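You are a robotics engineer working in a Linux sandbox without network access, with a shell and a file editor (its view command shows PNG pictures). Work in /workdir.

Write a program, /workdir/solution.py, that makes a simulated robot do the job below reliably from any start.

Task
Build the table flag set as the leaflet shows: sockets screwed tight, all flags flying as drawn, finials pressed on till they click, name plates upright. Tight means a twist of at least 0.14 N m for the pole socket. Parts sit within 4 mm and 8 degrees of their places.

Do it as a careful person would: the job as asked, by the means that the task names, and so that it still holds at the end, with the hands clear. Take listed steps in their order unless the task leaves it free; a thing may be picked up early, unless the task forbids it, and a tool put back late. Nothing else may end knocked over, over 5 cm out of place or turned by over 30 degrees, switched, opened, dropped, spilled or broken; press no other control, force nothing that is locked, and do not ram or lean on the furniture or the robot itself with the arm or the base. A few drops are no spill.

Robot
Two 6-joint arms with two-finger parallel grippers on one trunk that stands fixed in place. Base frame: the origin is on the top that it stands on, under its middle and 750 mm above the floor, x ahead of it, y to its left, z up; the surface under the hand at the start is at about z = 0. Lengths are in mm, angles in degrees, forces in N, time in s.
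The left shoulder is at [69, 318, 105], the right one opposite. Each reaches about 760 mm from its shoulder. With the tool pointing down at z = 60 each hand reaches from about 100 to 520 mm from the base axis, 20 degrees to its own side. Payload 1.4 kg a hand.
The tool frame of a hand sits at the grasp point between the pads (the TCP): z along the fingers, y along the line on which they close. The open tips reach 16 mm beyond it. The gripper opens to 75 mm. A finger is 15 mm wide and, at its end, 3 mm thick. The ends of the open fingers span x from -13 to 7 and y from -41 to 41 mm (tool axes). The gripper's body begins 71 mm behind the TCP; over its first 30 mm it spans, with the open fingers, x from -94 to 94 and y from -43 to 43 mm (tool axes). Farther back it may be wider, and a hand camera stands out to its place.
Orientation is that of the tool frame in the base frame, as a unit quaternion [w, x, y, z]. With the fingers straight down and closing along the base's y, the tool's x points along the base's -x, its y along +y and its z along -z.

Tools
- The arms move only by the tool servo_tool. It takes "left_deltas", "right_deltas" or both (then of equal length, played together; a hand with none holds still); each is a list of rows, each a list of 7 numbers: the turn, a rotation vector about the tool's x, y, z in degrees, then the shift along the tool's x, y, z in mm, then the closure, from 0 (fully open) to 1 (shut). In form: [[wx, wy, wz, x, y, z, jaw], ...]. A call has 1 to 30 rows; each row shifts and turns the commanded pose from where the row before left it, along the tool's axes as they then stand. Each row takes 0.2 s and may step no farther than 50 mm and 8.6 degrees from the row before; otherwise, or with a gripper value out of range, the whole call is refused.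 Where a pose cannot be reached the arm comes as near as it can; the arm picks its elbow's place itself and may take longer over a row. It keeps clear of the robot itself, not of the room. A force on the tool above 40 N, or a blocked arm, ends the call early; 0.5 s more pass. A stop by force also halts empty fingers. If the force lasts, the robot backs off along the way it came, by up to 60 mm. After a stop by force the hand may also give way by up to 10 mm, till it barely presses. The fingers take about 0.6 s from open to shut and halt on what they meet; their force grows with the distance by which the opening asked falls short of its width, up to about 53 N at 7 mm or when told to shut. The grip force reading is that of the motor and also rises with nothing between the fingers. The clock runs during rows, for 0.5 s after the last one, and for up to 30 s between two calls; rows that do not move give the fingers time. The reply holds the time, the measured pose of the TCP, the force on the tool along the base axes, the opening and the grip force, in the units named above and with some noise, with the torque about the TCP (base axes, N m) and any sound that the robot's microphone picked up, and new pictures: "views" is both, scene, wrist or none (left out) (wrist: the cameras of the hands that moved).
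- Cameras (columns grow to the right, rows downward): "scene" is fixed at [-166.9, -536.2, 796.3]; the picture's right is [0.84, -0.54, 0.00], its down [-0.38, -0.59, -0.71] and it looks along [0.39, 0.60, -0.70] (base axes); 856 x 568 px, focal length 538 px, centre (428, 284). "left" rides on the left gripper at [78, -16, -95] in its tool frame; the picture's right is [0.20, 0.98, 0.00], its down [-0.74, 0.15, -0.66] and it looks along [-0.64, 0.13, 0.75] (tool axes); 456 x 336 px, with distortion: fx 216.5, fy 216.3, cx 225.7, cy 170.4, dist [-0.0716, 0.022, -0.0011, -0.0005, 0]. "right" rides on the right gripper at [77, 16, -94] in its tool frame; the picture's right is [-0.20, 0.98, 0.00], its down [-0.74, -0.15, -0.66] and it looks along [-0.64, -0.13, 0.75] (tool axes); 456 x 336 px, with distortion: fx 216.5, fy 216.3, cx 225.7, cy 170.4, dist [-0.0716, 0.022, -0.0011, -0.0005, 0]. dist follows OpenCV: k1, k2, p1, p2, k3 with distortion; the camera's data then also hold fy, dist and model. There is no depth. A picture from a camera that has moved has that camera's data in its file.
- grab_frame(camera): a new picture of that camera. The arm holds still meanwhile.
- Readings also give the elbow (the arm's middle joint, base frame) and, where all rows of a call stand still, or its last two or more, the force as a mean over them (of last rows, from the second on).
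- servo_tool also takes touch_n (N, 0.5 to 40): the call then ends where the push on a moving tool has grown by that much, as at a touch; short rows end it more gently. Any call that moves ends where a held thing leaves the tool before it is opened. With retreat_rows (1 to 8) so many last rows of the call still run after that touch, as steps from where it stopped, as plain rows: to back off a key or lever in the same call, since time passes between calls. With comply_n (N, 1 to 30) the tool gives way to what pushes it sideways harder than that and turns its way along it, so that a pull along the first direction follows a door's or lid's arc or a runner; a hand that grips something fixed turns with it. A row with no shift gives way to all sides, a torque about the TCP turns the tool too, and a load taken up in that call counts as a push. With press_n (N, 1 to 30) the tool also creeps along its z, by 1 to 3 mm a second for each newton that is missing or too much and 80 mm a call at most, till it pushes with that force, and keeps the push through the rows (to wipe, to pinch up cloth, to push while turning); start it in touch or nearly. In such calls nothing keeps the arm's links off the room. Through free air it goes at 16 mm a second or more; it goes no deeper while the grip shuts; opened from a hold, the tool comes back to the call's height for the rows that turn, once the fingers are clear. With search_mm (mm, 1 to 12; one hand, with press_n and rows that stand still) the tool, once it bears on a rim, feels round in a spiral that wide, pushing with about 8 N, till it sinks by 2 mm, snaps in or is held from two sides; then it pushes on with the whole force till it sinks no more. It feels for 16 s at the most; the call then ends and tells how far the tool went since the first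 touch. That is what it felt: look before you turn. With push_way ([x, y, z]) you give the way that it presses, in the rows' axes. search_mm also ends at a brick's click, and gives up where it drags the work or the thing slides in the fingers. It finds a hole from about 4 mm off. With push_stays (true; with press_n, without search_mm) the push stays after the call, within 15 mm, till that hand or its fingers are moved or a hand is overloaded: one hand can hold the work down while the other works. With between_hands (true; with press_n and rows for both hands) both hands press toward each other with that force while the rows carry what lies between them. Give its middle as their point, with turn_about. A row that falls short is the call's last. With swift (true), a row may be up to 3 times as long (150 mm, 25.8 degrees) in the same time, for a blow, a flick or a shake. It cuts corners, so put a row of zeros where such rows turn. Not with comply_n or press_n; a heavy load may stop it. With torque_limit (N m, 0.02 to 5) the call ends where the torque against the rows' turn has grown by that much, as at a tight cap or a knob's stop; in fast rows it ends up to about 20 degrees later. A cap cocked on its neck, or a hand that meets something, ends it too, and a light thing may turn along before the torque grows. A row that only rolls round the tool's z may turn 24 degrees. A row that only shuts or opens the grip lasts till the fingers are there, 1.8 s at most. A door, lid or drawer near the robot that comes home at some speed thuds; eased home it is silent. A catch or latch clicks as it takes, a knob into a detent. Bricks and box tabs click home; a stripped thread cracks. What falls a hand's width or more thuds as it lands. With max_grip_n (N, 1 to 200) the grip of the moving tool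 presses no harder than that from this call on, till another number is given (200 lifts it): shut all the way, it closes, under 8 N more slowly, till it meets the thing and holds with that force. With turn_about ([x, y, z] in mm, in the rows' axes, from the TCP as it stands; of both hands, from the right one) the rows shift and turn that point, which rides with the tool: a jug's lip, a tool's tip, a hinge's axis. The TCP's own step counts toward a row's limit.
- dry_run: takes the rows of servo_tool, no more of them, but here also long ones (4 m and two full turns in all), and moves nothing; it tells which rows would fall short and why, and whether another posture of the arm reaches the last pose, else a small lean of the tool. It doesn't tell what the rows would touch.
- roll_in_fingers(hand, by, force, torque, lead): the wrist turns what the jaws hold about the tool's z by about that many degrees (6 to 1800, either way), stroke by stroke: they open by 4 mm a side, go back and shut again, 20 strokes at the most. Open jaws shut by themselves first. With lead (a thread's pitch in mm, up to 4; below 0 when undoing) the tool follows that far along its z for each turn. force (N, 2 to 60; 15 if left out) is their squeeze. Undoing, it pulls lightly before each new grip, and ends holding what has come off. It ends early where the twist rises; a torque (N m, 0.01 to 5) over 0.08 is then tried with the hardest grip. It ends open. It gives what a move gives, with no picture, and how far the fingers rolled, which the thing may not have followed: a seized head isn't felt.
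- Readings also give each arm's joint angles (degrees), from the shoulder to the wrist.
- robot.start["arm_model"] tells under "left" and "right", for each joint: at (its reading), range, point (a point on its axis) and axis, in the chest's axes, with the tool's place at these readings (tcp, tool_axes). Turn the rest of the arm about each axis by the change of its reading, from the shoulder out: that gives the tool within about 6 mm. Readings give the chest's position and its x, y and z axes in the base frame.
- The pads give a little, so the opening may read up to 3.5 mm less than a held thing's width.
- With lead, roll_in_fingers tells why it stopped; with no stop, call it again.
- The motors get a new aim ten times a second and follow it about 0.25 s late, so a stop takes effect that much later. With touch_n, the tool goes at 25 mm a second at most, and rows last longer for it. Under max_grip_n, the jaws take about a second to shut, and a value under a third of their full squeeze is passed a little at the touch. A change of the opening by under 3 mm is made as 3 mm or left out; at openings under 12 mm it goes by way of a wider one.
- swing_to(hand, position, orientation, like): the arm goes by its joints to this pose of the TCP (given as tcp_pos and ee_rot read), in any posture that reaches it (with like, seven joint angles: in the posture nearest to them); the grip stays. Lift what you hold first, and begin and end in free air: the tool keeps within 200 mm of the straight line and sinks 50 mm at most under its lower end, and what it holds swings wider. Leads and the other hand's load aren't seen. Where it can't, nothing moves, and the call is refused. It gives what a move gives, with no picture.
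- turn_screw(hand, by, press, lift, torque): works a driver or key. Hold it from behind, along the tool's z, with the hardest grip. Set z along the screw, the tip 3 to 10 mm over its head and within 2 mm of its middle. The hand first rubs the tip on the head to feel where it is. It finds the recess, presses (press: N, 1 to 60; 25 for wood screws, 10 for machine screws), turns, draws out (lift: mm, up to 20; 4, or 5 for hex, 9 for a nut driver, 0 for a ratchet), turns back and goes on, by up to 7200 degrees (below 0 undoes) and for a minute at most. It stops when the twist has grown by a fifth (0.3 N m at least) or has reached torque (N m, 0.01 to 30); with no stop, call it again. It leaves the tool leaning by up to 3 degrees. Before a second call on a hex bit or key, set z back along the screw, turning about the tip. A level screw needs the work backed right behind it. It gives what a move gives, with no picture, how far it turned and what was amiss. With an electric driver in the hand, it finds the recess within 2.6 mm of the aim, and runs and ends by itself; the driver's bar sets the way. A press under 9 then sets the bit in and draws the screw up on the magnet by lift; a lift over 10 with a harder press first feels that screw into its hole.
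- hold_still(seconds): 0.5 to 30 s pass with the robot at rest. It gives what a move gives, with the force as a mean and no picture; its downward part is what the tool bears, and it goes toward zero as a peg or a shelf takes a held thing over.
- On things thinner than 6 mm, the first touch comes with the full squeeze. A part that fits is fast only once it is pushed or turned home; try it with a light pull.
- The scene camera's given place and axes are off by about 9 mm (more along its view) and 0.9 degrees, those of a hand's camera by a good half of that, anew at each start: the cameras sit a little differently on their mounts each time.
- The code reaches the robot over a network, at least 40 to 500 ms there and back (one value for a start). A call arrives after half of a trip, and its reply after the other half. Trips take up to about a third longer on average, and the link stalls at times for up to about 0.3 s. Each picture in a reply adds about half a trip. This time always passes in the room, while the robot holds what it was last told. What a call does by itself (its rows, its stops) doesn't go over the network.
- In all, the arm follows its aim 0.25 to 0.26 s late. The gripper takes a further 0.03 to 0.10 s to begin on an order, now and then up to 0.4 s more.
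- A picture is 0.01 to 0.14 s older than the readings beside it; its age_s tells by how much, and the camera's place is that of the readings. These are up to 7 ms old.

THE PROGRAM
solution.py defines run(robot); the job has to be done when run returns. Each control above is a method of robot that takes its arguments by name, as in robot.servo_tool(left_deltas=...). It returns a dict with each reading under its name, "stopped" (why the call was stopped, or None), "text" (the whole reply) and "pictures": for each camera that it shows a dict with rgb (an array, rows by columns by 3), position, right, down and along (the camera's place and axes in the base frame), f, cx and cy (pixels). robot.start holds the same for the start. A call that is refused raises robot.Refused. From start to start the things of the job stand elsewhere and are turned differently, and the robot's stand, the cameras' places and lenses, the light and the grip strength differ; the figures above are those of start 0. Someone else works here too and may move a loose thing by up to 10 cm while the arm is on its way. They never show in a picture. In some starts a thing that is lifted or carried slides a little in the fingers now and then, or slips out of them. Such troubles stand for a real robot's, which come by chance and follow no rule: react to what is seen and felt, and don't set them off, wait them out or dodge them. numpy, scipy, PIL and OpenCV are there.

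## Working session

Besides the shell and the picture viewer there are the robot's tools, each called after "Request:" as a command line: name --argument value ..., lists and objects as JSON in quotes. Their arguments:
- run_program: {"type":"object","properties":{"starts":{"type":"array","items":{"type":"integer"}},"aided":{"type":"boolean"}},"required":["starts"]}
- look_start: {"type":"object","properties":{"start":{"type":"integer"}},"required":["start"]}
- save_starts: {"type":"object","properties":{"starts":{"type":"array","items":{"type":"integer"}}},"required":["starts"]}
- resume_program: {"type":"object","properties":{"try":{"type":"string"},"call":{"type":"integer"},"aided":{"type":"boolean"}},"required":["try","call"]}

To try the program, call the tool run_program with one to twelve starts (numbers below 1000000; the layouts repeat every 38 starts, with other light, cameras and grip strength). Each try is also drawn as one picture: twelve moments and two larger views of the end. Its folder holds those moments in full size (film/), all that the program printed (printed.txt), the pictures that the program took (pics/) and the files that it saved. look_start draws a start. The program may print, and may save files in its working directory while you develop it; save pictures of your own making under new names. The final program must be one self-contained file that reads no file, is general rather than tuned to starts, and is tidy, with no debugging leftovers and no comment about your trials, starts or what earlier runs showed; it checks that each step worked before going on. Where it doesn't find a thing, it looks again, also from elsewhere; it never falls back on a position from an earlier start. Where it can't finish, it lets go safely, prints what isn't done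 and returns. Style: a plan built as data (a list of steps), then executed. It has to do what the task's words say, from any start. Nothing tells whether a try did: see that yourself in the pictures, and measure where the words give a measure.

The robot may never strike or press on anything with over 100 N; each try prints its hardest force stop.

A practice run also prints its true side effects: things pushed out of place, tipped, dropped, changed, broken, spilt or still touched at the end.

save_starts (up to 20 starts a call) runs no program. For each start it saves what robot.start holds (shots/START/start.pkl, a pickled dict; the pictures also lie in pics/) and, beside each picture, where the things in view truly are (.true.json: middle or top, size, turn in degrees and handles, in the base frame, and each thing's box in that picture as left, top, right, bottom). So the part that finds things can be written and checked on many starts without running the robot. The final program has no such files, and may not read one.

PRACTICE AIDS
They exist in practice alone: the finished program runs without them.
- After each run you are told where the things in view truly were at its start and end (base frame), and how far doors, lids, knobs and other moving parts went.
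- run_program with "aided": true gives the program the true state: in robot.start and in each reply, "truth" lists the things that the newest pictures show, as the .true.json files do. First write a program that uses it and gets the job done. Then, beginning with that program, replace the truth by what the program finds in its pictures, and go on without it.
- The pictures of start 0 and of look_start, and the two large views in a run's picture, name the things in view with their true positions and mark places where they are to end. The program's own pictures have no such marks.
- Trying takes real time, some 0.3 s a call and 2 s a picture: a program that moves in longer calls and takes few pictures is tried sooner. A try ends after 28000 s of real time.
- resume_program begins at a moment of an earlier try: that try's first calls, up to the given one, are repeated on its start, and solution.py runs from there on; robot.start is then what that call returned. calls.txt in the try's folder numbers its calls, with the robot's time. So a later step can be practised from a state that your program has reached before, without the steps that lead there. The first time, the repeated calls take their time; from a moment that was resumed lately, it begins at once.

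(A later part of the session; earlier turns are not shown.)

```bash
cd /workdir; sed -n 111,236p runs/040_start72/out.txt | grep -v "line up\|      shove\|board seen\|TROUBLE" | cut -c1-135 | sed 's/^ *//; s/  */ /g' | head -75; python -c "
from tt import *
track('040_start72','socket',327,520,(480,450,120))
track('040_start72','pole board',60,520)
print([(t['name'],t['centre']) for t in truth_at('040_start72',vcalls('040_start72')[5]) if t['centre'][1]>250])"
```

```text
== ck 327 clock 962 cpu 74 next 0 screw the Germany socket tight
## screw the Germany socket tight 0
socket scores 0.75 0.87 (known 0.75 0.87), 0.3 mm from where it was, lean 102
pole scores 0.91 0.91 (known 0.91 0.91), 1.2 mm from where it was, lean 0
lay down 4.013701145400889 [358.42 120.5 6.46] [ -5.52 5.52 126.48] 120.00000000000001 80.0
confirmed 0.93 0.93 [-0.4 -0.19 0.4 0.06 0.33 -0.69]
pick miss [-0.8 -0.38 -1.25 0.08 0.36 -0.04]
in hand: width 6.7 support 0.82 n 34 [ 0.06 -0.25 -0.56 -0.74 -1.26 0.13] [0.44 0.17 0.9 0.24 0.45 0.99]
in hand: width 6.7 support 0.85 n 32 [ 0.75 0.22 0.48 0.57 -0.99 -0.11] [0.44 0.19 0.88 0.3 0.43 0.99]
set down miss [ 0.86 -0.83 1.04 -0.19 -0.69 0.24]
socket scores 0.80 0.87 (known 0.80 0.87), 0.4 mm from where it was, lean 102
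screw the Germany socket tight: no way is found to move the socket
== ck 358 clock 1046 cpu 86 next 0 screw the Germany socket tight
## screw the Germany socket tight 1
socket scores 0.69 0.84 (known 0.69 0.84), 1.4 mm from where it was, lean 103
shove left [474.96 471.98 11.87] [-44.32 -7.81 0. ] 30.0
screw the Germany socket tight: the left arm finds no free way
== ck 370 clock 1084 cpu 91 next 0 screw the Germany socket tight
## screw the Germany socket tight 2
socket scores 0.64 0.46 (known 0.23 0.16), 40.3 mm from where it was, lean 162
socket scores 0.42 0.23 (known 0.31 0.17), 22.8 mm from where it was, lean 171
socket scores 0.42 0.23 (known 0.24 0.18), 22.8 mm from where it was, lean 171
shove left [478.05 468.08 34.12] [-38.97 -22.5 0. ] 20.0
confirmed 0.38 0.15 [ 0.15 -0.21 -0.03 0.17 -0.47 -0.84]
pushed [ 7.21 5.2 2.22 1.19 -1.81 0.03]
socket scores 0.56 0.57 (known 0.17 0.27), 33.6 mm from where it was, lean 101
socket scores 0.64 0.69 (known 0.05 0.25), 33.4 mm from where it was, lean 101
socket scores 0.66 0.72 (known 0.05 0.24), 33.6 mm from where it was, lean 101
move: left cost 13.3 w 17.3 grasp at [-11.83 0. 34.16] tilt 75 goal [230. 120. 6.9] lean 28
confirmed 0.08 0.60 [ 0.06 0.06 0.14 1.84 -0.77 0.56]
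pick miss [ 1.03 3.33 4.57 0.58 -0.64 0.62]
screw the Germany socket tight: the fingers missed the socket and shut to 23 mm
== ck 408 clock 1190 cpu 105 next 0 screw the Germany socket tight
## screw the Germany socket tight 3
socket scores 0.38 0.60 (known 0.38 0.60), 2.2 mm from where it was, lean 102
socket scores 0.50 0.67 (known 0.50 0.67), 2.1 mm from where it was, lean 102
socket scores 0.57 0.72 (known 0.57 0.72), 1.9 mm from where it was, lean 102
move: left cost 19.8 w 17.3 grasp at [-11.18 0. 31.67] tilt 68 goal [230. 120. 5.61] lean 22
confirmed 0.06 0.41 [ 0.01 -0.04 0.01 0.14 -0.11 0.11]
pick miss [-4.98 3.2 7.31 1.24 0.47 0.3 ]
screw the Germany socket tight: the hand doesn't get square to the socket
== ck 425 clock 1240 cpu 111 next 0 screw the Germany socket tight
## screw the Germany socket tight 4
socket scores 0.33 0.57 (known 0.33 0.57), 2.5 mm from where it was, lean 102
socket scores 0.53 0.67 (known 0.53 0.67), 2.3 mm from where it was, lean 102
socket scores 0.56 0.69 (known 0.56 0.69), 2.3 mm from where it was, lean 102
shove left [461.61 428.46 12.3 ] [44.32 7.81 0. ] 30.0
confirmed 0.48 0.89 [ 0.23 0.13 -0.38 -1.5 0.81 -0.52]
pushed [ -6.89 -10.97 0.18 -2.44 2.02 0.18]
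socket scores 0.45 0.24 (known 0.05 0.24), 51.2 mm from where it was, lean 168
socket scores 0.47 0.32 (known 0.05 0.24), 74.6 mm from where it was, lean 98
socket scores 0.49 0.31 (known 0.05 0.22), 66.8 mm from where it was, lean 96
the socket is not where it was
socket scores 0.69 0.48 (known 0.29 0.25), 33.1 mm from where it was, lean 168
socket scores 0.43 0.30 (known 0.25 0.28), 17.9 mm from where it was, lean 175
socket scores 0.44 0.32 (known 0.15 0.25), 18.2 mm from where it was, lean 166
shove left [500.75 477.14 35.7 ] [-44.32 -7.81 0. ] 20.0
confirmed 0.41 0.20 [ 0.21 -0.17 -0.12 0.71 1.55 -1.59]
pushed [ 5.55 1.69 -0.27 0.54 -1.02 -0.07]
socket scores 0.63 0.42 (known 0.22 0.32), 40.0 mm from where it was, lean 160
socket scores 0.58 0.33 (known 0.05 0.30), 18.8 mm from where it was, lean 10
socket scores 0.58 0.33 (known 0.05 0.27), 18.8 mm from where it was, lean 10
move: left cost 1.9 w 17.3 grasp at [-0.96 -1.66 39.49] tilt 22 goal [375.57 65.52 22.11] lean 0
confirmed 0.48 0.25 [-0.56 0.45 0.07 -0.01 0.88 -0.39]
pick miss [ 7.76 -0.31 20.53 1.58 -2.69 -0.49]
screw the Germany socket tight: the hand doesn't get square to the socket
== ck 490 clock 1432 cpu 136 next 0 screw the Germany socket tight
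## screw the Germany socket tight 5
socket scores 0.62 0.42 (known 0.30 0.27), 15.3 mm from where it was, lean 150
socket scores 0.51 0.51 (known 0.20 0.27), 34.2 mm from where it was, lean 40
socket scores 0.60 0.42 (known 0.11 0.25), 11.4 mm from where it was, lean 155
shove left [430.35 473.69 27.95] [-44.32 -7.81 0. ] 10.000000000000028
confirmed 0.52 0.32 [-0.38 -0.29 -0.68 -0.28 -1.35 0.62]
pushed [24.93 7.6 12.91 2.16 -6.05 -0.11]
socket scores 0.59 0.39 (known 0.05 0.22), 36.6 mm from where it was, lean 172
330 (491, 463, 13, -113, 103); 376 (476, 423, 12, 67, 101); 410 (477, 422, 12, 67, 101); 427 (477, 422, 12, 68, 101); 445 (491, 425, 14, 84, 90); 
71 (348, 345, 18, -90, 0); 382 (340, 331, 18, -91, 0); 429 (339, 330, 18, -91, 0); 
[('flag pole', [288.0, 415.0, 87.0]), ('flag pole', [348.0, 415.0, 87.0]), ('flag pole', [408.0, 415.0, 87.0]), ('pole socket', [491.0, 463.0, 13.0]), ('pole socket', [209.0, 357.0, 12.0]), ('finial', [313.0, 380.0, 16.0]), ('pole socket', [332.0, 314.0, 22.0]), ('finial', [355.0, 257.0, 16.0]), ('pole board', [348.0, 345.0, 18.0])]
```

```bash
cd /workdir; sed -n 1,60p vv.py; python - <<'EOF'
from vv import *
from tt import vcalls
print([c for c in vcalls('040_start72') if 327<=c<=470])
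ims=[]
for c in (330,332,360,362,372,374,376,445,447):
    try: v=vload('040_start72',c)
    except Exception as e: continue
    ims.append(shot(v,np.array([475,460,15.]),90,330,[t for t in v.things if t.kind in (SOCKET,TRAY)],str(c)))
cv2.imwrite('v/a.png',mont(ims,3))
EOF
```

```text
# vv.py run kind half cols [calls...] : crops round the held thing (or the one of that kind nearest the picture's middle), with the believed outline
import sys,glob
from lg import *
from mont import mont
KINDS={k.name:k for k in [*[k for k in globals().values() if isinstance(k,Kind)],UNSEEN.kind,BASE,POLE_BOARD,FLAG_BOARD,SOCKET,FINIAL,POLE,TRAY,LEAFLET,*FLAGS,*PLATES]}
def vload(run,call):
    d=pickle.load(open(f'/workdir/runs/{run}/views/{call:04d}.pkl','rb')); v=unpack(d); v.things=[Thing(KINDS[n],p) for n,p,h in d['things']]; v.held=next((t for t,x in zip(v.things,d['things']) if x[2]),None); return v
def calls(run): return sorted(int(f[-8:-4]) for f in glob.glob(f'/workdir/runs/{run}/views/*.pkl'))
def shot(v,p,half,n=250,things=(),label=''):
    l=carry(inverse(v.camera),[p])[0]; c=to_pixels(l); h=half*FOCAL/max(l[2],60); s=n/(2*h); M=np.array([[-s,0,(c[0]+h)*s],[0,-s,(c[1]+h)*s]])
    im=cv2.warpAffine(np.clip(v.rgb*v.gains*1.15,0,255).astype(np.uint8)[...,::-1],M,(n,n),flags=cv2.INTER_CUBIC)
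    for t in things:
        for u in trace(t.kind.solids,t.pose,v,()).pixels@M[:,:2].T+M[:,2]: cv2.circle(im,(int(u[0]*8),int(u[1]*8)),5,(0,255,0),-1,cv2.LINE_AA,3)
    cv2.putText(im,label,(3,12),0,.45,(255,255,0),1); return im
if __name__=='__main__':
    run,kind,half,cols=sys.argv[1],sys.argv[2],float(sys.argv[3]),int(sys.argv[4]); cs=[int(c) for c in sys.argv[5:]] or calls(run); ims=[]
    if len(cs)==2 and cs[1]<0: cs=[c for c in calls(run) if cs[0]<=c<=-cs[1]]
    for c in cs:
        v=vload(run,c); ts=[t for t in v.things if kind in t.kind.name]
        t=v.held if v.held in ts else min(ts,key=lambda t:length(v.pixels([t.middle()])[0]-CENTRE)+length(t.middle()-v.camera[:3,3]))
        ims.append(shot(v,t.middle(),half,1000//cols,[t],f'{c}{"H" if t is v.held else ""}'))
    cv2.imwrite('/workdir/v/a.png',mont(ims,cols))
[330, 332, 334, 336, 338, 345, 348, 355, 358, 360, 362, 376, 378, 380, 382, 384, 392, 394, 396, 398, 400, 410, 413, 415, 417, 419, 427, 429, 431, 434, 437, 445, 448, 450, 452, 454, 456, 459, 461, 463, 465, 467]
```

View /workdir/v/a.png

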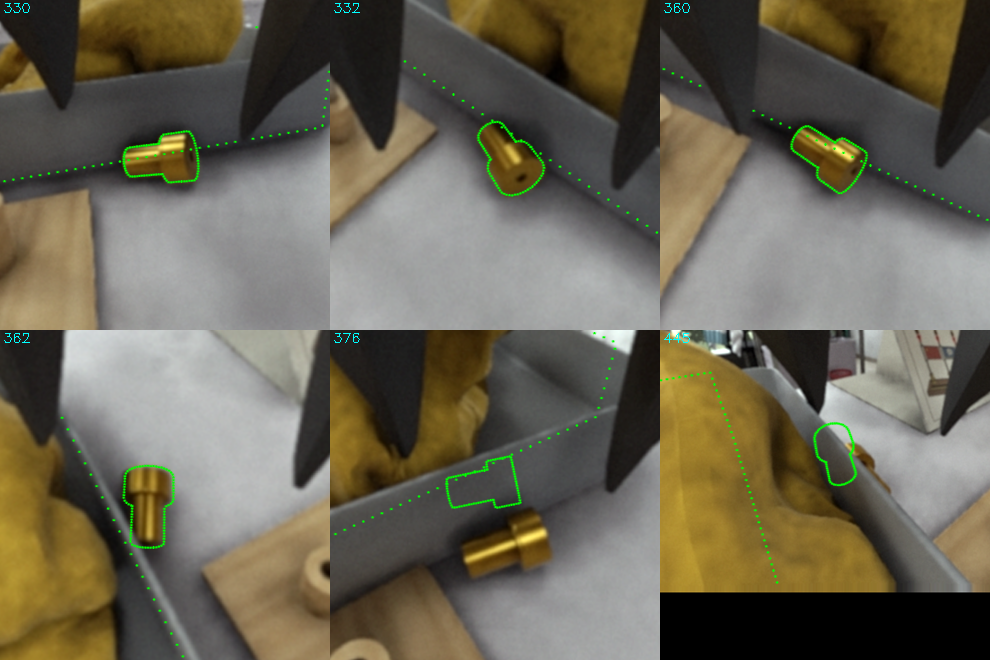

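```bash
cd /workdir; sed -n 362,372p runs/040_start72/calls.txt | cut -c1-220; python - <<'EOF'
from tt import *
r='040_start72'
print({t['name'] for c in vcalls(r)[:30] for t in truth_at(r,c)})
track(r,'tray',60,520); track(r,'shirt',60,520)
EOF
sed -n 128,134p runs/040_start72/out.txt | cut -c1-200; sed -n 95,235p src/f_arm.py
```

```text
362 885.0 s servo_tool
363 887.5 s servo_tool
364 895.7 s servo_tool
365 897.0 s servo_tool
366 903.2 s servo_tool
367 904.9 s servo_tool
368 907.5 s servo_tool
369 917.2 s servo_tool
370 918.8 s servo_tool
371 924.9 s servo_tool
372 925.9 s servo_tool
{'flag set base', 'pole socket', 'yellow plug', 'china name plate', 'leaflet', 'flag board', 'yellow lead', 'flag pole', 'blue lead', 'chinese table flag', 'office flag', 'germany name plate', 'white plug', 'yellow t-shirt', 'german table flag', 'finial', 'pole board'}


== ck 358 clock 1046 cpu 86 next 0 screw the Germany socket tight
## screw the Germany socket tight 1
    socket scores 0.69 0.84 (known 0.69 0.84), 1.4 mm from where it was, lean 103
      shove -170.0 17.066315905152106 left 26.18094593942616 24.08461149959718
    shove left [474.96 471.98  11.87] [-44.32  -7.81   0.  ] 30.0
TROUBLE at call 368 []
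screw the Germany socket tight: the left arm finds no free way
            short = SHORTFALL.search(self.reply["text"])
            stop = self.reply["stopped"] or short and float(short[2]) >= 3 and "the pose is out of its reach"
            self.stale += np.inf if stop or short else len(steps[first:first + 30])
            if stop:
                self.aim = self.read
                self.shunned += [self.joints] * bool(short)
                return stop
        return None

    def servo(self, aims, **options):
        stop = self.drive(aims, **options)
        if stop:
            raise Trouble(f"the {self.name} arm was stopped: {stop}")

    def renew_aim(self, after=0):
        """Sets the commanded pose afresh if it has drifted for so many rows, or is not known. Only for use in free air."""
        if self.stale < after:
            return
        aim = np.clip(self.read, JOINT_LOW + 1, JOINT_HIGH - 1)
        tool, mirror = links(self.stated_root, aim)[6], -self.side
        like = [mirror * aim[0], aim[1], 0, aim[2], aim[3], mirror * aim[4] + 90, mirror * aim[5]]
        reply = self.robot.swing_to(hand=self.name, position=tool[:3, 3].tolist(), like=[float(a) for a in like],
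                                    orientation=np.roll(Rotation.from_matrix(tool[:3, :3]).as_quat(), 1).tolist())
        self.aim, self.stale, self.bias = aim, 0, np.zeros(6)
        self.take_readings(reply)

    def aims_for(self, path):
        """Aims that take the joints through true angles in spite of their friction, and the way that each then went last."""
        last, way, aims = self.joints, self.way, []
        lead = np.clip(self.aim - self.read, -friction(last) - 0.4, friction(last) + 0.4)
        for q, usual in zip(path, friction(path)):
            most = np.maximum(usual, np.abs(lead) - 0.03 * np.abs(q - last))
            lead = np.clip(lead + 2 * (q - last), np.where(lead < 0, -most, -usual), np.where(lead > 0, most, usual))
            way, last = np.clip(way + (q - last) / 0.15, -1, 1), q
            aims.append(self.build.read_joints(q, way) + lead)
        return np.array(aims), way

    def follow(self, path, **options):
        """Moves through true joint angles, a row for each."""
        aims, self.way = self.aims_for(np.array(path))
        self.servo(aims, **options)

    def travel(self, stops):
        """Moves in straight lines of the joints through the given postures, and tells whether it got there.

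        Of a way that the robot wouldn't follow, no more is tried than the very beginning."""
        path, last = [], self.joints
        for stop in stops:
            tools = self.frames(np.linspace(last, stop, 8))[:, 6]
            steps = untwist(inverse(tools[:-1]) @ tools[1:])
            rows = max(7 * length(steps[:, :3]).max() / 44, 7 * length(steps[:, 3:]).max() / 7.6, np.abs(stop - last).max() / 7)
            path += list(last + (stop - last) * eased(int(rows) + 4)[:, None])
            last = stop
        aims, way = self.aims_for(np.array(path))
        short = self.first_short(aims)
        if short is not None:
            if short < 3:
                self.drive(aims[:5])
            else:
                self.shunned.append(path[short])
            return False
        self.way = way
        self.servo(aims)
        self.bias, self.arrived = np.zeros(6), self.tool
        if np.abs(self.aim - self.read).max() < 3:
            return True
        self.aim, self.stale = self.read, np.inf
        return False

    def postures(self, tools):
        path = self.solve(tools)
        if self.leeway(path).min() < -1.5:
            raise Trouble(f"the {self.name} arm can't reach that far")
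        return path

    def glide(self, goal, step=10.0, **options):
        """Moves the tool in a straight line, by at most step mm a row."""
        way = offset(goal, self.tool)
        count = int(max(length(way[:3]), 2.5 * length(way[3:])) / step + 2.5)
        self.follow(self.postures(nudge(self.tool, way * eased(count)[:, None])), **options)

    def settle(self, posture):
        """Shakes the joints loose from their friction round a posture."""
        self.servo(self.build.read_joints(posture, 0) + SHAKE)
        self.way = np.zeros(6)

    def line_up(self, goal, way, within, tries=3, point=(0, 0, 0)):
        """Comes up to a pose along a way, after shaking the joints loose, till a point of the tool is near enough to its line.

        Tells how near that is."""
        path = self.postures(pose(position=np.outer(np.linspace(-9, 0, 5), way)) @ goal)
        going = np.clip((path[-1] - path[0]) / 0.7, -1, 1)
        wanted = self.build.read_joints(path, going)
        for gain in (0.7, 0.5, 0.4, 0.4)[:tries]:
            self.servo(np.concatenate([wanted[0] + SHAKE, wanted[1:] + friction(path[-1]) * going]) + self.bias)
            self.way, self.bias = going, np.clip(self.bias + gain * (wanted[-1] - self.read), -2, 2)
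            miss = carry(self.tool, [point])[0] - carry(goal, [point])[0]
            miss = length(miss - 0.6 * (miss @ way) * way)
            if miss < within:
                break
        print("      line up", gain, miss, self.bias, self.stale)
        return miss

    def push_offset(self, q, force):
        """What to add to the joint aims for the fingertips to push straight down with a force."""
        frames = self.frames(q)
        return joint_torques(frames, carry(frames[..., 6, :, :], [(0, 0, 9)])[..., 0, :], -force * UP) / STIFFNESS

    def set_opening(self, opening, **options):
        self.opening = opening
        self.servo([self.aim] * 2, **options)

    def look(self):
        """A new picture from this hand, at rest."""
        self.servo([self.aim], views="wrist")
        pictures = self.reply.get("pictures") or {}
        if self.name not in pictures:
            pictures = self.robot.grab_frame(camera=self.name)["pictures"]
        view = View(pictures[self.name])
        view.side, view.read, view.way, view.width = self.side, self.read, self.way, self.width
        return self.place_view(view)

    def place_view(self, view):
        tool = self.frames(self.build.true_joints(view.read, view.way))[6]
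        view.place(tool, tool @ self.build.camera, self.gains)
        return view

    def body(self, q):
        """The balls of the arm's links, without the gripper."""
        frames = self.frames(q)
        return np.concatenate([moved_balls(frames[..., k, :, :], balls) for k, balls in enumerate(LINK_BALLS)], -2)

    def load(self):
        """The things that the hand carries, with their poses in tool axes."""
        things = {self.held: np.eye(4), **self.riders} if self.held else {}
        return {thing: inverse(self.grasp) @ at for thing, at in things.items()}

    def hand(self, width, skip=()):
        """The balls of the gripper and of what it carries, in tool axes."""
        load = [moved_balls(at, thing.kind.balls) for thing, at in self.load().items() if thing not in skip]
        return np.concatenate([gripper_balls(self.side, width), *load])
```

```bash
cd /workdir; cat dev.py | head -70; sed -n 1,94p src/f_arm.py
```

```text
# development helpers, appended to the program in practice runs only
import pickle,time,sys,os,glob,json,io,traceback
np.set_printoptions(precision=2,suppress=True,linewidth=170)
class Logged:
    def __init__(s,robot): s.r=robot; s.start=robot.start; s.Refused=robot.Refused; s.log=[]; s.n=0; s.last=robot.start; s.truth=robot.start.get('truth')
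    def __getattr__(s,name):
        if name.startswith('__'): raise AttributeError(name)
        def f(**k):
            r=getattr(s.r,name)(**k)
            if name!='dry_run': s.n+=1; s.last=r
            if r.get('truth'): s.truth=r['truth']
            s.log.append((name,k,{a:b for a,b in r.items() if a!='pictures'})); return r
        return f
_look=Arm.look
def _logged_look(self):
    v=_look(self); v.call=self.robot.n; v.clock=self.reply['clock']; save_view(v,self); return v
Arm.look=_logged_look
def save_view(v,arm):
    d={k:getattr(v,k) for k in ('side','read','way','width','camera','tool','gains','call','clock')}; d['png']=cv2.imencode('.png',v.rgb)[1]
    d['things']=[(t.kind.name,t.pose.copy(),t is arm.held) for t in CELL[0].things[3:]] if CELL else []; d['truth']=arm.robot.truth
    os.makedirs('views',exist_ok=True); pickle.dump(d,open(f'views/{v.call:04d}.pkl','wb'))
CELL=[]
def _named():
    out={}
    for k,v in globals().items():
        if isinstance(v,type) and v.__module__==Arm.__module__ or isinstance(v,(Kind,Thing,Grips)): out[k]=v
        elif isinstance(v,(tuple,list)) and v and isinstance(v[0],(Kind,Thing,Grips)): out.update({f'{k}{i}':x for i,x in enumerate(v)})
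    return out
def checkpoint(cell,index,label,state=None):
    ids={id(v):k for k,v in _named().items()}; ids[id(cell.robot)]='robot'
    class P(pickle.Pickler):
        def persistent_id(s,o): return ids.get(id(o))
    r=cell.robot.last
    for a in cell.arms: a.reply={k:v for k,v in a.reply.items() if k!='pictures'}
    with open(f'ck_{cell.robot.n:04d}.pkl','wb') as f:
        pickle.dump((r['clock'],list(r['left_joint angles'])+list(r['right_joint angles']),cell.robot.n,index,label),f); P(f).dump((cell,state))
    print(f'== ck {cell.robot.n} clock {r["clock"]:.0f} cpu {time.process_time():.0f} next {index} {label}')
def restore(robot):
    r=robot.start; me=np.array(list(r['left_joint angles'])+list(r['right_joint angles'])); best=None
    for fn in sorted(glob.glob('/workdir/runs/*/ck_*.pkl')):
        try: c,q,n,i,l=pickle.load(open(fn,'rb'))
        except Exception: continue
        d=abs(c-r['clock'])*.2+np.abs(me-q).max()
        if best is None or d<=best[0]: best=(d,fn)
    named=_named(); named['robot']=robot
    class U(pickle.Unpickler):
        def persistent_load(s,k): return named[k]
    with open(best[1],'rb') as f:
        c,q,n,i,l=pickle.load(f); cell,state=U(f).load()
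    robot.n=n; print('resumed',best,i,l)
    for a in cell.arms: a.riders=getattr(a,'riders',{}); a.take_readings(r)
    cell.busy=None
    for t in cell.things: t.pose=twist(untwist(t.pose))
    return cell,i,state
def begin(robot):
    robot=Logged(robot)
    cell,i,state=restore(robot) if robot.start['clock']>5 else (Cell(robot),0,None)
    CELL.append(cell); return cell,i,state
def finish(cell):
    pickle.dump(dict(calls=cell.robot.log),open('log.pkl','wb')); print('end clock',cell.robot.last['clock'],'cpu',round(time.process_time()),'calls',cell.robot.n)
def truths(cell,*names):
    T=cell.robot.truth or []
    if not isinstance(T,list): T=sum([v if isinstance(v,list) else v['things'] for v in T.values()],[])
    out=[]
    for t in T:
        if any(n in t['name'] for n in names) and 'yaw' in t:
            s=(t['name'],t['centre'],t['yaw'],t['tilt'])
            if s not in out: out.append(s)
    return out
def state_line(arm,tag=''):


# ---------------------------------------------------------------- the arms

STIFFNESS = np.radians([80, 80, 80, 10, 10, 10])  # N m per degree
SHAKE = np.outer((1.5, -1.1, 0.7, -0.3, 0), (0.35, 0.65, -0.45, -0.5, -0.55, 0.45))
ROW_MM, ROW_DEGREES = 48.0, 8.3
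SHORTFALL = re.compile(r"\(row (\d+): .*?short by ([\d.]+) mm")


def friction(q):
    """Degrees that each joint trails its aim."""
    return np.array([0.25, 0.27, 0.1, 0.48, 0.48, 0.43]) + (0, 0.09, 0.13, 0.02, 0.03, 0) * np.abs(weight_torques(q)) / STIFFNESS


def eased(count):
    """Shares of a way, from its first step to its end, that begin and end gently."""
    steps = np.minimum(1, np.minimum(np.arange(count) + 0.8, np.arange(count)[::-1] * 0.8 + 0.3) / 2.2)
    return np.cumsum(steps) / steps.sum()


class Arm:
    """One arm. It is told true poses; it turns them into what the motors must read, and leads their friction."""

    def __init__(self, robot, name):
        self.robot, self.name, self.side = robot, name, SIDES[name]
        self.stated_root = shift(60, 300 * self.side)
        self.build = Build(self.side, np.eye(4))
        self.gains = np.ones(3)
        self.held, self.grips, self.grasp, self.taken = None, None, None, None
        self.riders = {}  # things that are stuck to the held one, with their poses in its frame
        self.opening = OPENING
        self.way, self.bias = np.zeros(6), np.zeros(6)
        self.stale = np.inf  # rows since the commanded pose was set afresh; endless once it is no longer known
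        self.shunned, self.heard = [], ""  # postures that the robot wouldn't take; sounds
        self.take_readings(robot.start)
        self.aim, self.arrived = self.read, self.tool

    def take_readings(self, reply):
        self.reply = reply
        angles, mirror = reply[f"{self.name}_joint angles"], -self.side
        read = np.array([mirror * angles[0], angles[1], angles[3], angles[4], mirror * (angles[5] - 90), mirror * angles[6]])
        frames = links(self.stated_root, read)
        rates = np.radians(1000 * np.array([joint_torques(frames, frames[6, :3, 3], way) for way in np.eye(3)]))
        miss = reply[f"{self.name}_tcp_pos"] - frames[6, :3, 3]
        self.read = read + rates.T @ np.linalg.solve(rates @ rates.T + 12 * np.eye(3), miss)
        self.heard += reply.get("heard") or ""
        for thing, at in self.load().items():
            thing.pose = self.tool @ at
        self.width, self.force = reply[f"{self.name}_gripper_width"], np.array(reply[f"{self.name}_wrist_force"])

    @property
    def joints(self):
        return self.build.true_joints(self.read, self.way)

    @property
    def tool(self):
        return self.frames(self.joints)[6]

    def frames(self, q):
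        return links(self.build.root, q, self.build.tool)

    def solve(self, tool):
        return solve_joints(self.build.root, tool, self.build.tool)

    def leeway(self, q):
        """Degrees left to the nearest joint limit; far below 0 where there is no posture."""
        read = q - self.build.zero
        return np.nan_to_num(np.minimum(read - JOINT_LOW, JOINT_HIGH - read).min(-1), nan=-99)

    def steps(self, aims):
        """The tool's steps from each of these joint aims to the next, as shift and turn."""
        tools = links(self.stated_root, np.clip(aims, JOINT_LOW + 0.3, JOINT_HIGH - 0.3))[:, 6]
        return untwist(inverse(tools[:-1]) @ tools[1:])

    def rows(self, steps):
        jaw = float(np.clip(1 - self.opening / OPENING, 0, 1))
        return {f"{self.name}_deltas": [[*map(float, step[3:]), *map(float, step[:3]), jaw] for step in steps]}

    def first_short(self, aims):
        """The number of the first of these aims that the robot says it would fall short of, or None."""
        asked = np.unique(np.linspace(0, len(aims) - 1, 30).round().astype(int))
        short = SHORTFALL.search(self.robot.dry_run(**self.rows(self.steps([self.aim, *aims[asked]])))["text"])
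        return asked[int(short[1]) - 1] if short else None

    def drive(self, aims, **options):
        """Sends the joints through these aims, and tells why they were stopped, if they were."""
        steps = []
        for aim in np.clip(aims, JOINT_LOW + 0.3, JOINT_HIGH - 0.3):
            splits = (self.steps(np.linspace(self.aim, aim, count)) for count in itertools.count(2))
            steps += list(next(split for split in splits if length(split[:, :3]).max() < ROW_MM and length(split[:, 3:]).max() < ROW_DEGREES))
            self.aim = aim
        for first in range(0, len(steps), 30):
            self.take_readings(self.robot.servo_tool(**self.rows(steps[first:first + 30]), **options))
```

```bash
cd /workdir; cat > t79.py <<'EOF'
from off import *
import pickle,sys
run,lo,hi=sys.argv[1],int(sys.argv[2]),int(sys.argv[3]); side=sys.argv[4] if len(sys.argv)>4 else 'left'
L=pickle.load(open(f'runs/{run}/log.pkl','rb'))['calls']; n=0
for name,k,r in L:
    if name!='dry_run': n+=1
    if lo<=n<=hi:
        if name=='dry_run': print('   dry',r['text'][:110].replace('\n',' '))
        else: print(n,name,len(k.get('left_deltas',k.get('right_deltas',[]))),np.round(r[side+'_tcp_pos']).tolist(),np.round(r[side+'_joint angles']).astype(int)[[0,1,3,4,5,6]].tolist(),np.round(r[side+'_wrist_force']).tolist(),r['stopped'],r.get('heard'), SHORTFALL.search(r['text']) and r['text'][SHORTFALL.search(r['text']).start():][:100])
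EOF
python t79.py 040_start72 361 371; python - <<'EOF'
from off import *
c=load('040_start72',358); print([(t.kind.name,t.pose[:3,3].round().tolist(),round(heading(t.pose))) for t in c.all(TRAY,LEAFLET,POLE_BOARD,POLE)])
EOF
```

```text
361 servo_tool 29 [440.0, 463.0, 129.0] [-16, 27, 70, 72, 96, -55] [-5.0, -1.0, -2.0] None None None
362 servo_tool 1 [440.0, 463.0, 129.0] [-16, 27, 70, 72, 96, -55] [-5.0, -2.0, -3.0] None None None
   dry every row is in reach
363 servo_tool 13 [510.0, 476.0, 64.0] [-13, 38, 72, 48, 116, 8] [-12.0, 3.0, 6.0] None None None
   dry every row is in reach
364 servo_tool 5 [517.0, 467.0, 71.0] [-13, 38, 68, 51, 114, 9] [-7.0, 2.0, -5.0] None None None
   dry every row is in reach
365 servo_tool 4 [519.0, 467.0, 66.0] [-13, 39, 69, 50, 114, 10] [1.0, 4.0, 8.0] None None None
   dry every row is in reach
366 servo_tool 4 [520.0, 465.0, 64.0] [-12, 39, 70, 48, 116, 11] [-3.0, 2.0, 17.0] None None None
   dry every row is in reach
367 servo_tool 4 [521.0, 465.0, 62.0] [-12, 39, 70, 48, 116, 11] [-14.0, -1.0, 22.0] None None None
   dry every row is in reach
368 servo_tool 4 [522.0, 466.0, 56.0] [-12, 40, 70, 48, 116, 13] [-20.0, -4.0, 27.0] None None None
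369 servo_tool 2 [547.0, 471.0, 46.0] [-13, 42, 70, 42, 114, 15] [-11.0, 0.0, 22.0] None None None
370 servo_tool 6 [560.0, 468.0, 44.0] [-13, 40, 73, 36, 112, 18] [-2.0, 5.0, 15.0] None None None
   dry every row is in reach
371 servo_tool 7 [575.0, 443.0, 38.0] [-18, 37, 80, 27, 89, 29] [6.0, 4.0, 3.0] None None None
   dry every row is in reach
[('leaflet', [491.0, 134.0, -0.0], -89), ('laundry tray', [452.0, 602.0, 3.0], 0), ('pole board', [334.0, 351.0, 0.0], 1), ('pole', [272.0, 419.0, 8.0], 1), ('pole', [332.0, 420.0, 8.0], 0), ('pole', [358.0, 120.0, 6.0], 150)]
```

```bash
cd /workdir; cat > t80.py <<'EOF'
import build; build.build((),'S.py')
from off import *
from vv import vload,shot,mont
import pickle
run='040_start72'
cell=load(run,358); arm=cell.arms[0]; tray=cell.all(TRAY)[0]
L=pickle.load(open(f'runs/{run}/log.pkl','rb'))['calls']; n=0
for name,k,r in L:
    if name!='dry_run': n+=1
    if name!='dry_run' and 362<=n<=368:
        rows=np.array(k['left_deltas']); T=links(arm.stated_root,arm.read)[6]
        for w in rows: T=T@twist(np.r_[w[3:6],w[:3]])
        goal=solve_joints(arm.stated_root,T,np.eye(4)) 
        arm.take_readings(r); b=moved_balls(arm.tool,arm.hand(arm.width)); g=tray.distance(b[:,:3])-b[:,3]
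        print(n,arm.read.round(1),'aim',goal.round(1),arm.width,'gap',g.min().round(1),carry(inverse(arm.tool),b[g.argmin(),:3][None]).round(),b[g.argmin()].round(),[round(float((s.distance(carry(inverse(tray.pose),b[:,:3]))-b[:,3]).min()),1) for s in TRAY.solids])
ims=[]
for c in (330,334,336,360,362,376):
    v=vload(run,c); im=np.ascontiguousarray(v.rgb[...,::-1])
    for s in TRAY.solids:
        for u in trace([s],tray.pose,v,()).pixels: cv2.circle(im,(int(u[0]),int(u[1])),1,(0,255,0),-1)
    ims.append(cv2.resize(im[::-1,::-1],None,fx=.62,fy=.62,interpolation=cv2.INTER_AREA))
cv2.imwrite('v/a.png',mont(ims,3))
EOF
python t80.py
```

```text
362 [15.7 27.4 70.5 71.9 -6.4 55.2] aim [ 17.4  52.1  88.9  15.7 -32.  -61.3] 74.9 gap 22.4 [[ 4. 39. 14.]] [445. 502. 118.   1.] [50.1, 22.4]
363 [ 13.1  37.6  71.8  47.9 -26.5  -7.6] aim [ 19.4  59.4  75.3  18.3 -21.4  -5.8] 17.0 gap -5.8 [[-5. 10. 14.]] [497. 498.  52.   1.] [-5.8, 10.0]
364 [ 13.   38.5  68.   51.2 -23.6  -9.4] aim [ 21.3  49.4  78.7  25.3 -23.1   0.6] 14.2 gap 4.0 [[-12.   9.   5.]] [508. 487.  69.   2.] [4.0, 22.0]
365 [ 12.7  38.8  68.6  50.  -24.1  -9.7] aim [ 18.6  60.2  74.9  18.8 -20.   -6.1] 14.2 gap 4.6 [[-5.  9. 14.]] [507. 487.  53.   1.] [4.6, 22.0]
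366 [ 12.   38.6  70.1  48.3 -26.2 -10.7] aim [ 18.5  60.2  74.9  18.8 -20.   -6.1] 14.9 gap 5.1 [[-5.  9. 14.]] [508. 487.  51.   1.] [5.1, 22.4]
367 [ 12.   38.7  70.3  48.  -26.1 -11.1] aim [ 19.3  60.2  74.9  18.8 -20.   -6.1] 15.1 gap 5.1 [[-5.  9. 14.]] [508. 487.  49.   1.] [5.1, 22.0]
368 [ 12.3  39.8  69.5  48.5 -25.8 -12.6] aim [ 19.3  60.2  74.9  18.8 -20.   -6.1] 15.6 gap 4.7 [[-5.  9. 14.]] [508. 487.  43.   1.] [4.7, 20.5]
```

View /workdir/v/a.png

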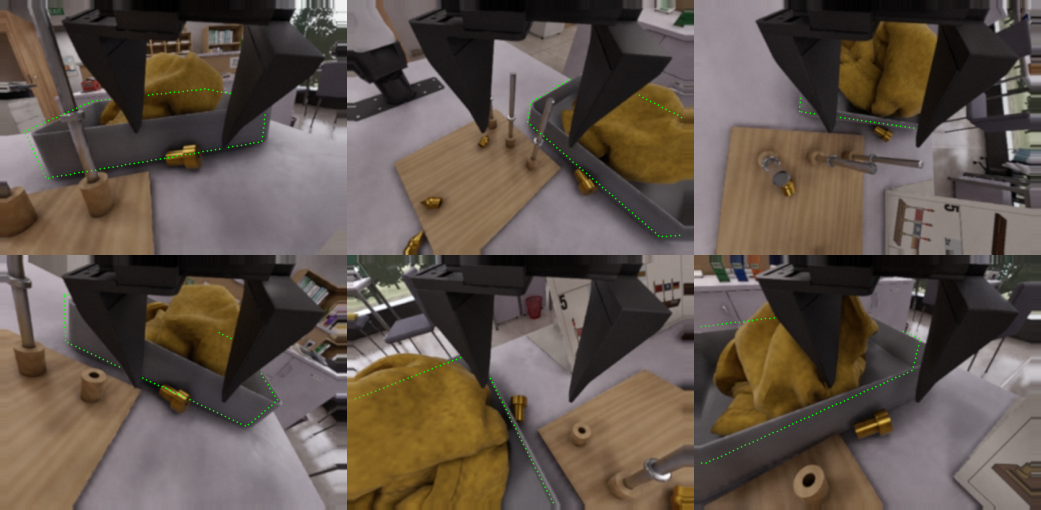

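```bash
cd /workdir; cat > e18.py <<'EOF'
from ed import *
between('i_cell','''    def go(self, arm, posture, opening=None):''','''    def take_route(''','''    def go(self, arm, posture, opening=None):
        """Takes an arm to a posture through free air. The fingers go to the opening on the way; where room is short, they travel narrow."""
        if self.other(arm) is not self.busy:
            self.park(self.other(arm))
        if opening is None or abs(opening - arm.width) < 3:
            return self.take_route(arm, self.space(arm), posture, opening)
        both = self.space(arm, np.concatenate([arm.hand(max(opening, arm.width)), arm.hand(min(opening, arm.width))[:2 * len(FINGER_BALLS)]]))
        if both.clearance([arm.joints, posture]).min() > 10:
            return self.take_route(arm, both, posture, opening)
        if opening < arm.width:
            arm.set_opening(opening)
        self.take_route(arm, self.space(arm), posture)
        if opening != arm.opening:
            arm.set_opening(opening)

''')
sub('f_arm','''        if np.abs(self.aim - self.read).max() < 3:
            return True
        self.aim, self.stale = self.read, np.inf
        return False
''','''        if np.abs(self.aim - self.read).max() < 3:
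            return True
        print("    held up", self.name, self.aim - self.read, self.force, self.stale)
        if self.stale < np.inf:
            self.shunned.append(self.joints)
            self.servo(aims[::-1])
        if np.abs(self.aim - self.read).max() >= 3:
            self.aim, self.stale = self.read, np.inf
        return False
''')
sub('f_arm','''Of a way that the robot wouldn't follow, no more is tried than the very beginning."""''','''Of a way that the robot wouldn't follow, no more is tried than the very beginning; an arm that is held up goes back."""''')
EOF
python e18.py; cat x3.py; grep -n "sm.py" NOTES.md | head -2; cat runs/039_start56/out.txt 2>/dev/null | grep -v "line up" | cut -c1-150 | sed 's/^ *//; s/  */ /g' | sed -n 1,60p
```

```text
_attempt=attempt
STATE=[]; LAST_STAGE=99
class Abort(BaseException): pass
CAP_CLOCK,CAP_TROUBLES=4800,14
def attempt(robot,text,action,*a):
    cell=CELL[0]; steps=STATE[0]; step=next((s for s in steps if s.text==text),None)
    if step:
        if cell.robot.n: checkpoint(cell,0,text,[(s.text,s.troubles,s.done) for s in steps])
        if cell.robot.last['clock']-STATE[1]>CAP_CLOCK or sum(s.troubles for s in steps)-STATE[2]>=CAP_TROUBLES: raise Abort
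        print('##',text,step.troubles)
    def f(*a):
        try: action(*a)
        except Trouble: print('TROUBLE at call',cell.robot.n,[l for l in cell.robot.last['text'].split('\n') if l.startswith(('heard','stop'))]); raise
        except Exception: print('TROUBLE CRASH'); traceback.print_exc(file=sys.stdout); raise Trouble('crash')
        finally: sys.stdout.flush()
    return _attempt(robot,text,f,*a)
def run(robot):
    real=sys.stdout; sys.stdout=open('out.txt','w')
    cell,i,state=begin(robot); steps=make_plan()
    for t,n,d in state or ():
        for s in steps:
            if s.text==t: s.troubles,s.done=n,d
    STATE.extend([steps,robot.start['clock'],sum(s.troubles for s in steps)])
    steps[:]=[s for s in steps if s.stage<=LAST_STAGE]
    try: carry_out(cell,steps); print('##','end'); clear_hands(cell)
    except Abort: print('## aborted')
    left=open_steps(cell,steps); print('the flag set is built' if not left else 'not done')
    finish(cell); sys.stdout.close(); sys.stdout=real
    print(len(left),'left;',sum(s.troubles for s in steps),'troubles')
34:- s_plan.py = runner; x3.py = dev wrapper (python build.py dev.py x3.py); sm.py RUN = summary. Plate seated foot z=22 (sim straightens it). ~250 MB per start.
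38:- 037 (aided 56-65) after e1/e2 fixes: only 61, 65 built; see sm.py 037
## look round 0
arms calibrated on 393 points, 0.34 pixels off
== ck 63 clock 137 cpu 11 next 0 find the parts
## find the parts 0
== ck 63 clock 137 cpu 37 next 0 pull apart any flags that are stuck together
## pull apart any flags that are stuck together 0
office flag scores 0.80 0.94 (known 0.73 0.94), 2.5 mm from where it was, lean 89
German flag scores 0.08 0.67 (known 0.08 0.67), 3.0 mm from where it was, lean 1
German flag scores 0.64 0.80 (known 0.57 0.79), 2.1 mm from where it was, lean 2
move: left cost 0.5 w 14.6 grasp at [-4.61 -2.66 35.88] tilt 50 goal [0. 0. 0.] lean 0
confirmed 0.71 0.89 [ 0.46 -0.15 0.44 -0.08 -0.09 -0.07]
flag board seen 0.39 0.92 [-0.25 -1.05 -0.58] [ 0. -0.06 -0.27]
pick miss [ 0.19 -0.11 0.63 -0.05 0.03 -0.01]
in hand: width 13.5 support 0.50 n 134 [ 2.47 0.05 0.65 0.26 0.32 -0.03] [0.38 0.17 0.14 0.38 0.28 0.25]
flag board seen 0.81 0.93 [ 0.32 -0.73 0.02] [-0.1 -0.1 -0.18]
move: left cost 0.0 w 14.6 grasp at [-4.88 -2.86 36.33] tilt 51 goal [0. 0. 0.] lean 0
tangle left German flag office flag True [ 1.08 -92.57 -59.42]
meet left 0.03792003487748263 1.2 [57.48 0. 33.66]
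in hand: width 13.5 support 0.69 n 120 [-2.8 -0.18 0.98 0.21 1.15 9.92] [0.37 0.18 0.13 0.39 0.19 0.17]
offered 0.06 0.37 [ 4.8 2.44 6.74 -3.83 -0.67 0.54]
TROUBLE at call 95 []
pull apart any flags that are stuck together: the office flag is not where the left hand holds it out
in hand: width 13.5 support 0.83 n 123 [ 1.04 0.06 -0.34 -0.01 -1.06 -2.45] [0.33 0.17 0.11 0.35 0.16 0.17]
== ck 96 clock 246 cpu 46 next 0 pull apart any flags that are stuck together
## pull apart any flags that are stuck together 1
in hand: width 13.5 support 0.75 n 124 [ 1.6 0.14 -0.6 -0.48 -0.36 -0.23] [0.39 0.16 0.14 0.34 0.19 0.16]
set down miss [ 1.06 -0.98 2.39 -0.43 -0.39 -0.19]
Chinese flag scores 0.83 0.92 (known 0.83 0.92), 1.4 mm from where it was, lean 88
office flag scores 0.76 0.89 (known 0.63 0.63), 4.3 mm from where it was, lean 94
German flag scores 0.08 0.60 (known 0.08 0.60), 3.2 mm from where it was, lean 8
German flag scores 0.10 0.81 (known 0.10 0.81), 0.8 mm from where it was, lean 8
move: right cost 0.6 w 14.6 grasp at [ 5.26 -0. 36.81] tilt 40 goal [0. 0. 0.] lean 0
confirmed 0.07 0.54 [ 0.62 0.35 0.35 0.57 -0.23 -0.1 ]
pick miss [-0.03 -0.66 -0.51 -0.18 0.17 -0.05]
in hand: width 14.3 support 0.52 n 164 [ 0.29 -0.02 0.93 -0.16 -0.03 0.46] [0.14 0.1 0.12 0.11 0.08 0.07]
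move: right cost 0.0 w 14.6 grasp at [ 6.29 -0.06 33.59] tilt 40 goal [0. 0. 0.] lean 0
tangle right German flag office flag True [ -0.03 -79.89 -75.61]
meet right -0.48721109564906695 1.2 [58.08 -0. 32. ]
in hand: width 14.3 support 0.56 n 164 [-0.17 0.08 0.09 0.05 0.01 -0. ] [0.13 0.1 0.11 0.1 0.07 0.07]
offered 0.39 0.61 [-0.31 -1.08 -0.2 -0.02 0.17 0.11]
pick miss [-0.57 0.73 -0.9 0.32 0.24 -0.14]
pull 11.0 [-3.49 -1.45 -2.51 -1.12 -1.04 0.7 ] [ 7.3 -3.6 3.6] 1.1 13.8
pull 22.0 [-7. -0.81 -4.38 -1.98 -2.15 1.18] [ 5.6 -2.1 3.7] 1.1 13.8
pull 33.00000000000001 [-10.97 -0.96 -8.14 -2.95 -3.26 1.76] [ 7.3 -3.6 3.5] 1.4 13.8
pull 44.0 [-14.77 -1.42 -10.54 -3.9 -4.09 2.33] [ 8.2 -3.4 4.1] 1.4 13.8
pull 55.0 [-18.6 -1.85 -15.02 -4.48 -5.24 3.18] [ 8.9 -5. 5.2] 1.6 13.8
pull 66.0 [-22.13 -1.78 -19.39 -5.34 -6.02 3.99] [10.6 -4.6 5.3] 1.6 13.8
pull 77.00000000000001 [-25.89 -1.17 -22.54 -5.89 -6.99 4.72] [12.4 -9.6 7.7] 1.6 13.8
pull 88.0 [-30.57 -0.45 -26.58 -6.27 -8.04 5.65] [12.6 -7.8 5. ] 1.6 13.8
pull 99.0 [-33.79 0.31 -29.45 -6.8 -8.56 6.29] [14. -8.1 5.2] 1.9 13.8
pull 110.0 [-38.47 0.08 -33.41 -7.44 -9.65 7.5 ] [15.6 -8.5 6.6] 1.9 13.8
the office flag has slid in the fingers (0.25)
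in hand: width 1.9 support 0.49 n 119 [ 4.22 0.49 3.03 1.71 -8.21 3.44] [1.84 0.22 0.29 0.21 0.34 0.14]
TROUBLE at call 161 ['stops so far: 1, the hardest at 40 N', 'stopped in row 8 (right hand): the force on the tool passed its limit at 40 N (the readi
pull apart any flags that are stuck together: the right arm was stopped: stopped in row 8 (right hand): the force on the tool passed its limit at 40 N
the office flag has slid in the fingers (0.32)
in hand: width 1.4 support 0.61 n 162 [ 2.95 0.47 -0.59 -1.64 33.75 0.53] [1.37 0.18 0.25 0.21 0.38 0.15]
in hand: width 15.7 support 0.23 n 166 [ 0.18 -0.23 -0.2 0.42 0.03 -0.09] [0.18 0.13 0.13 0.14 0.09 0.1 ]
TROUBLE at call 166 ['stops so far: 2, the hardest at 42 N', 'stopped in row 8 (right hand): the force on the tool passed its limit at 42 N (the readi
put the part down: the right arm was stopped: stopped in row 8 (right hand): the force on the tool passed its limit at 42 N (the readings are from aft
```

```bash
cd /workdir; cat > t81.py <<'EOF'
from vv import *
ims=[]
r='039_start56'; cs=calls(r); print([c for c in cs if c>60])
for c in [c for c in cs if 64<=c<=175]:
    v=vload(r,c); g=[t for t in v.things if t.kind is FLAGS[2]][0]
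    p=g.at(0,0,25)
    if v.shows(p[None])>.5 and length(p-v.camera[:3,3])<230: ims.append(shot(v,p,55,250,[],str(c)))
print(len(ims)); cv2.imwrite('v/a.png',mont(ims[-16:],4))
EOF
python t81.py
```

```text
[61, 63, 66, 68, 70, 72, 74, 76, 79, 86, 89, 91, 93, 95, 96, 99, 108, 110, 113, 115, 117, 119, 121, 123, 125, 133, 136, 138, 140, 143, 160, 162, 163, 182, 183]
20
```

View /workdir/v/a.png

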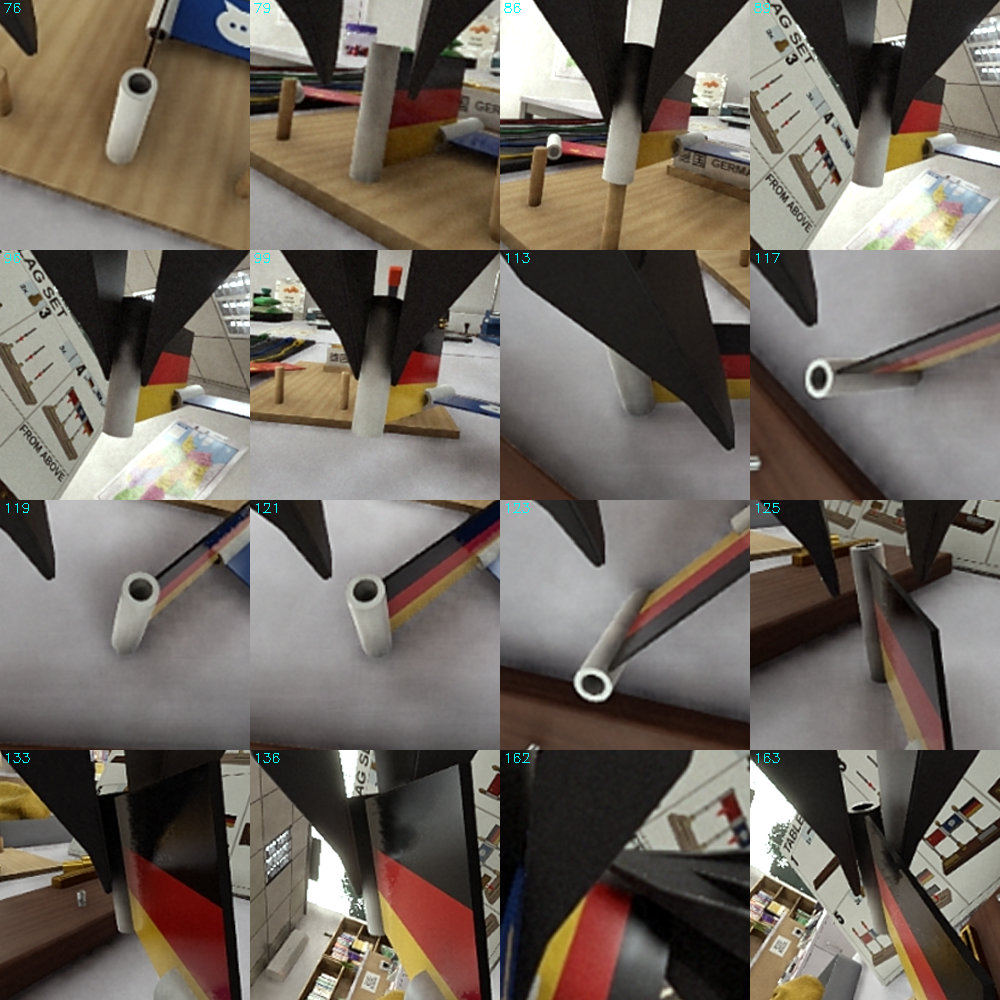

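```bash
cd /workdir; cat > t82.py <<'EOF'
from off import *
from vv import vload
from truth import things
def rel(F):
    for a in F:
        for b in F:
            if a is not b:
                R=inverse(a.pose)@b.pose
                cloth=np.column_stack(grid(np.linspace(7,91,85),[0],np.linspace(2,58,57)))
                d=FLAGS[0].solids[0].distance(carry(inverse(R),cloth))
                if d.min()<1: 
                    I=cloth[d<0.5]; print('  cloth',a.kind.name,'sleeve',b.kind.name,'ends',carry(R,[(0,0,0),(0,0,60)]).round(1).tolist(),'its x',R[:3,0].round(2),'overlap',I.min(0)[[0,2]],I.max(0)[[0,2]],round(d.min(),1))
for r,c in (('039_start56',79),('039_start56',125),('039_start56',143)):
    print(r,c); rel([t for t in vload(r,c).things if t.kind in FLAGS])
import glob
for r in ('037_start60','037_start56'):
    ck=sorted(int(f[-8:-4]) for f in glob.glob(f'runs/{r}/ck*')); print(r,ck[1]); rel(load(r,ck[1]).all(*FLAGS))
for s in (18,22,36): print(s,[(t['name'][:7],t['centre'],t.get('size'),t.get('yaw'),t.get('tilt')) for t in things(s) if t['name'].endswith(' flag')])
EOF
python t82.py
```

```text
039_start56 79
  cloth German flag sleeve office flag ends [[124.2, -0.1, 11.7], [64.2, 0.2, 11.3]] its x [-0.   -1.   -0.01] overlap [64.  4.] [91. 19.] -6.9
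039_start56 125
  cloth German flag sleeve office flag ends [[125.3, 1.0, 11.0], [65.3, 1.1, 9.0]] its x [-0.   -1.    0.01] overlap [65.  2.] [91. 17.] -6.2
039_start56 143
  cloth German flag sleeve office flag ends [[124.3, 1.3, 10.7], [64.3, 1.2, 9.0]] its x [ 0. -1.  0.] overlap [64.  2.] [91. 17.] -6.0
037_start60 73
  cloth Chinese flag sleeve German flag ends [[107.2, -0.4, 48.1], [51.6, -0.7, 25.5]] its x [-0.38 -0.04  0.93] overlap [49. 19.] [91. 49.] -6.7
037_start56 165
  cloth German flag sleeve office flag ends [[124.7, 0.4, 11.1], [64.7, 0.1, 10.5]] its x [ 0.   -1.   -0.01] overlap [65.  3.] [91. 18.] -6.9
18 [('chinese', [472.0, -322.0, 13.0], [98.0, 15.0, 60.0], -127.0, 88), ('office ', [308.0, -306.0, 16.0], [98.0, 15.0, 60.0], -179.0, 90), ('german ', [348.0, -252.0, 37.0], [98.0, 15.0, 60.0], -89.0, 1)]
22 [('chinese', [437.0, -245.0, 16.0], [98.0, 15.0, 60.0], -107.0, 90), ('office ', [288.0, -252.0, 37.0], [98.0, 15.0, 60.0], -90.0, 1), ('german ', [387.0, -253.0, 14.0], [98.0, 15.0, 60.0], 141.0, 90)]
36 [('chinese', [352.0, -257.0, 16.0], [98.0, 15.0, 60.0], 139.0, 89), ('office ', [277.0, -309.0, 15.0], [98.0, 15.0, 60.0], -8.0, 90), ('german ', [279.0, -267.0, 16.0], [98.0, 15.0, 60.0], 164.0, 90)]
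```

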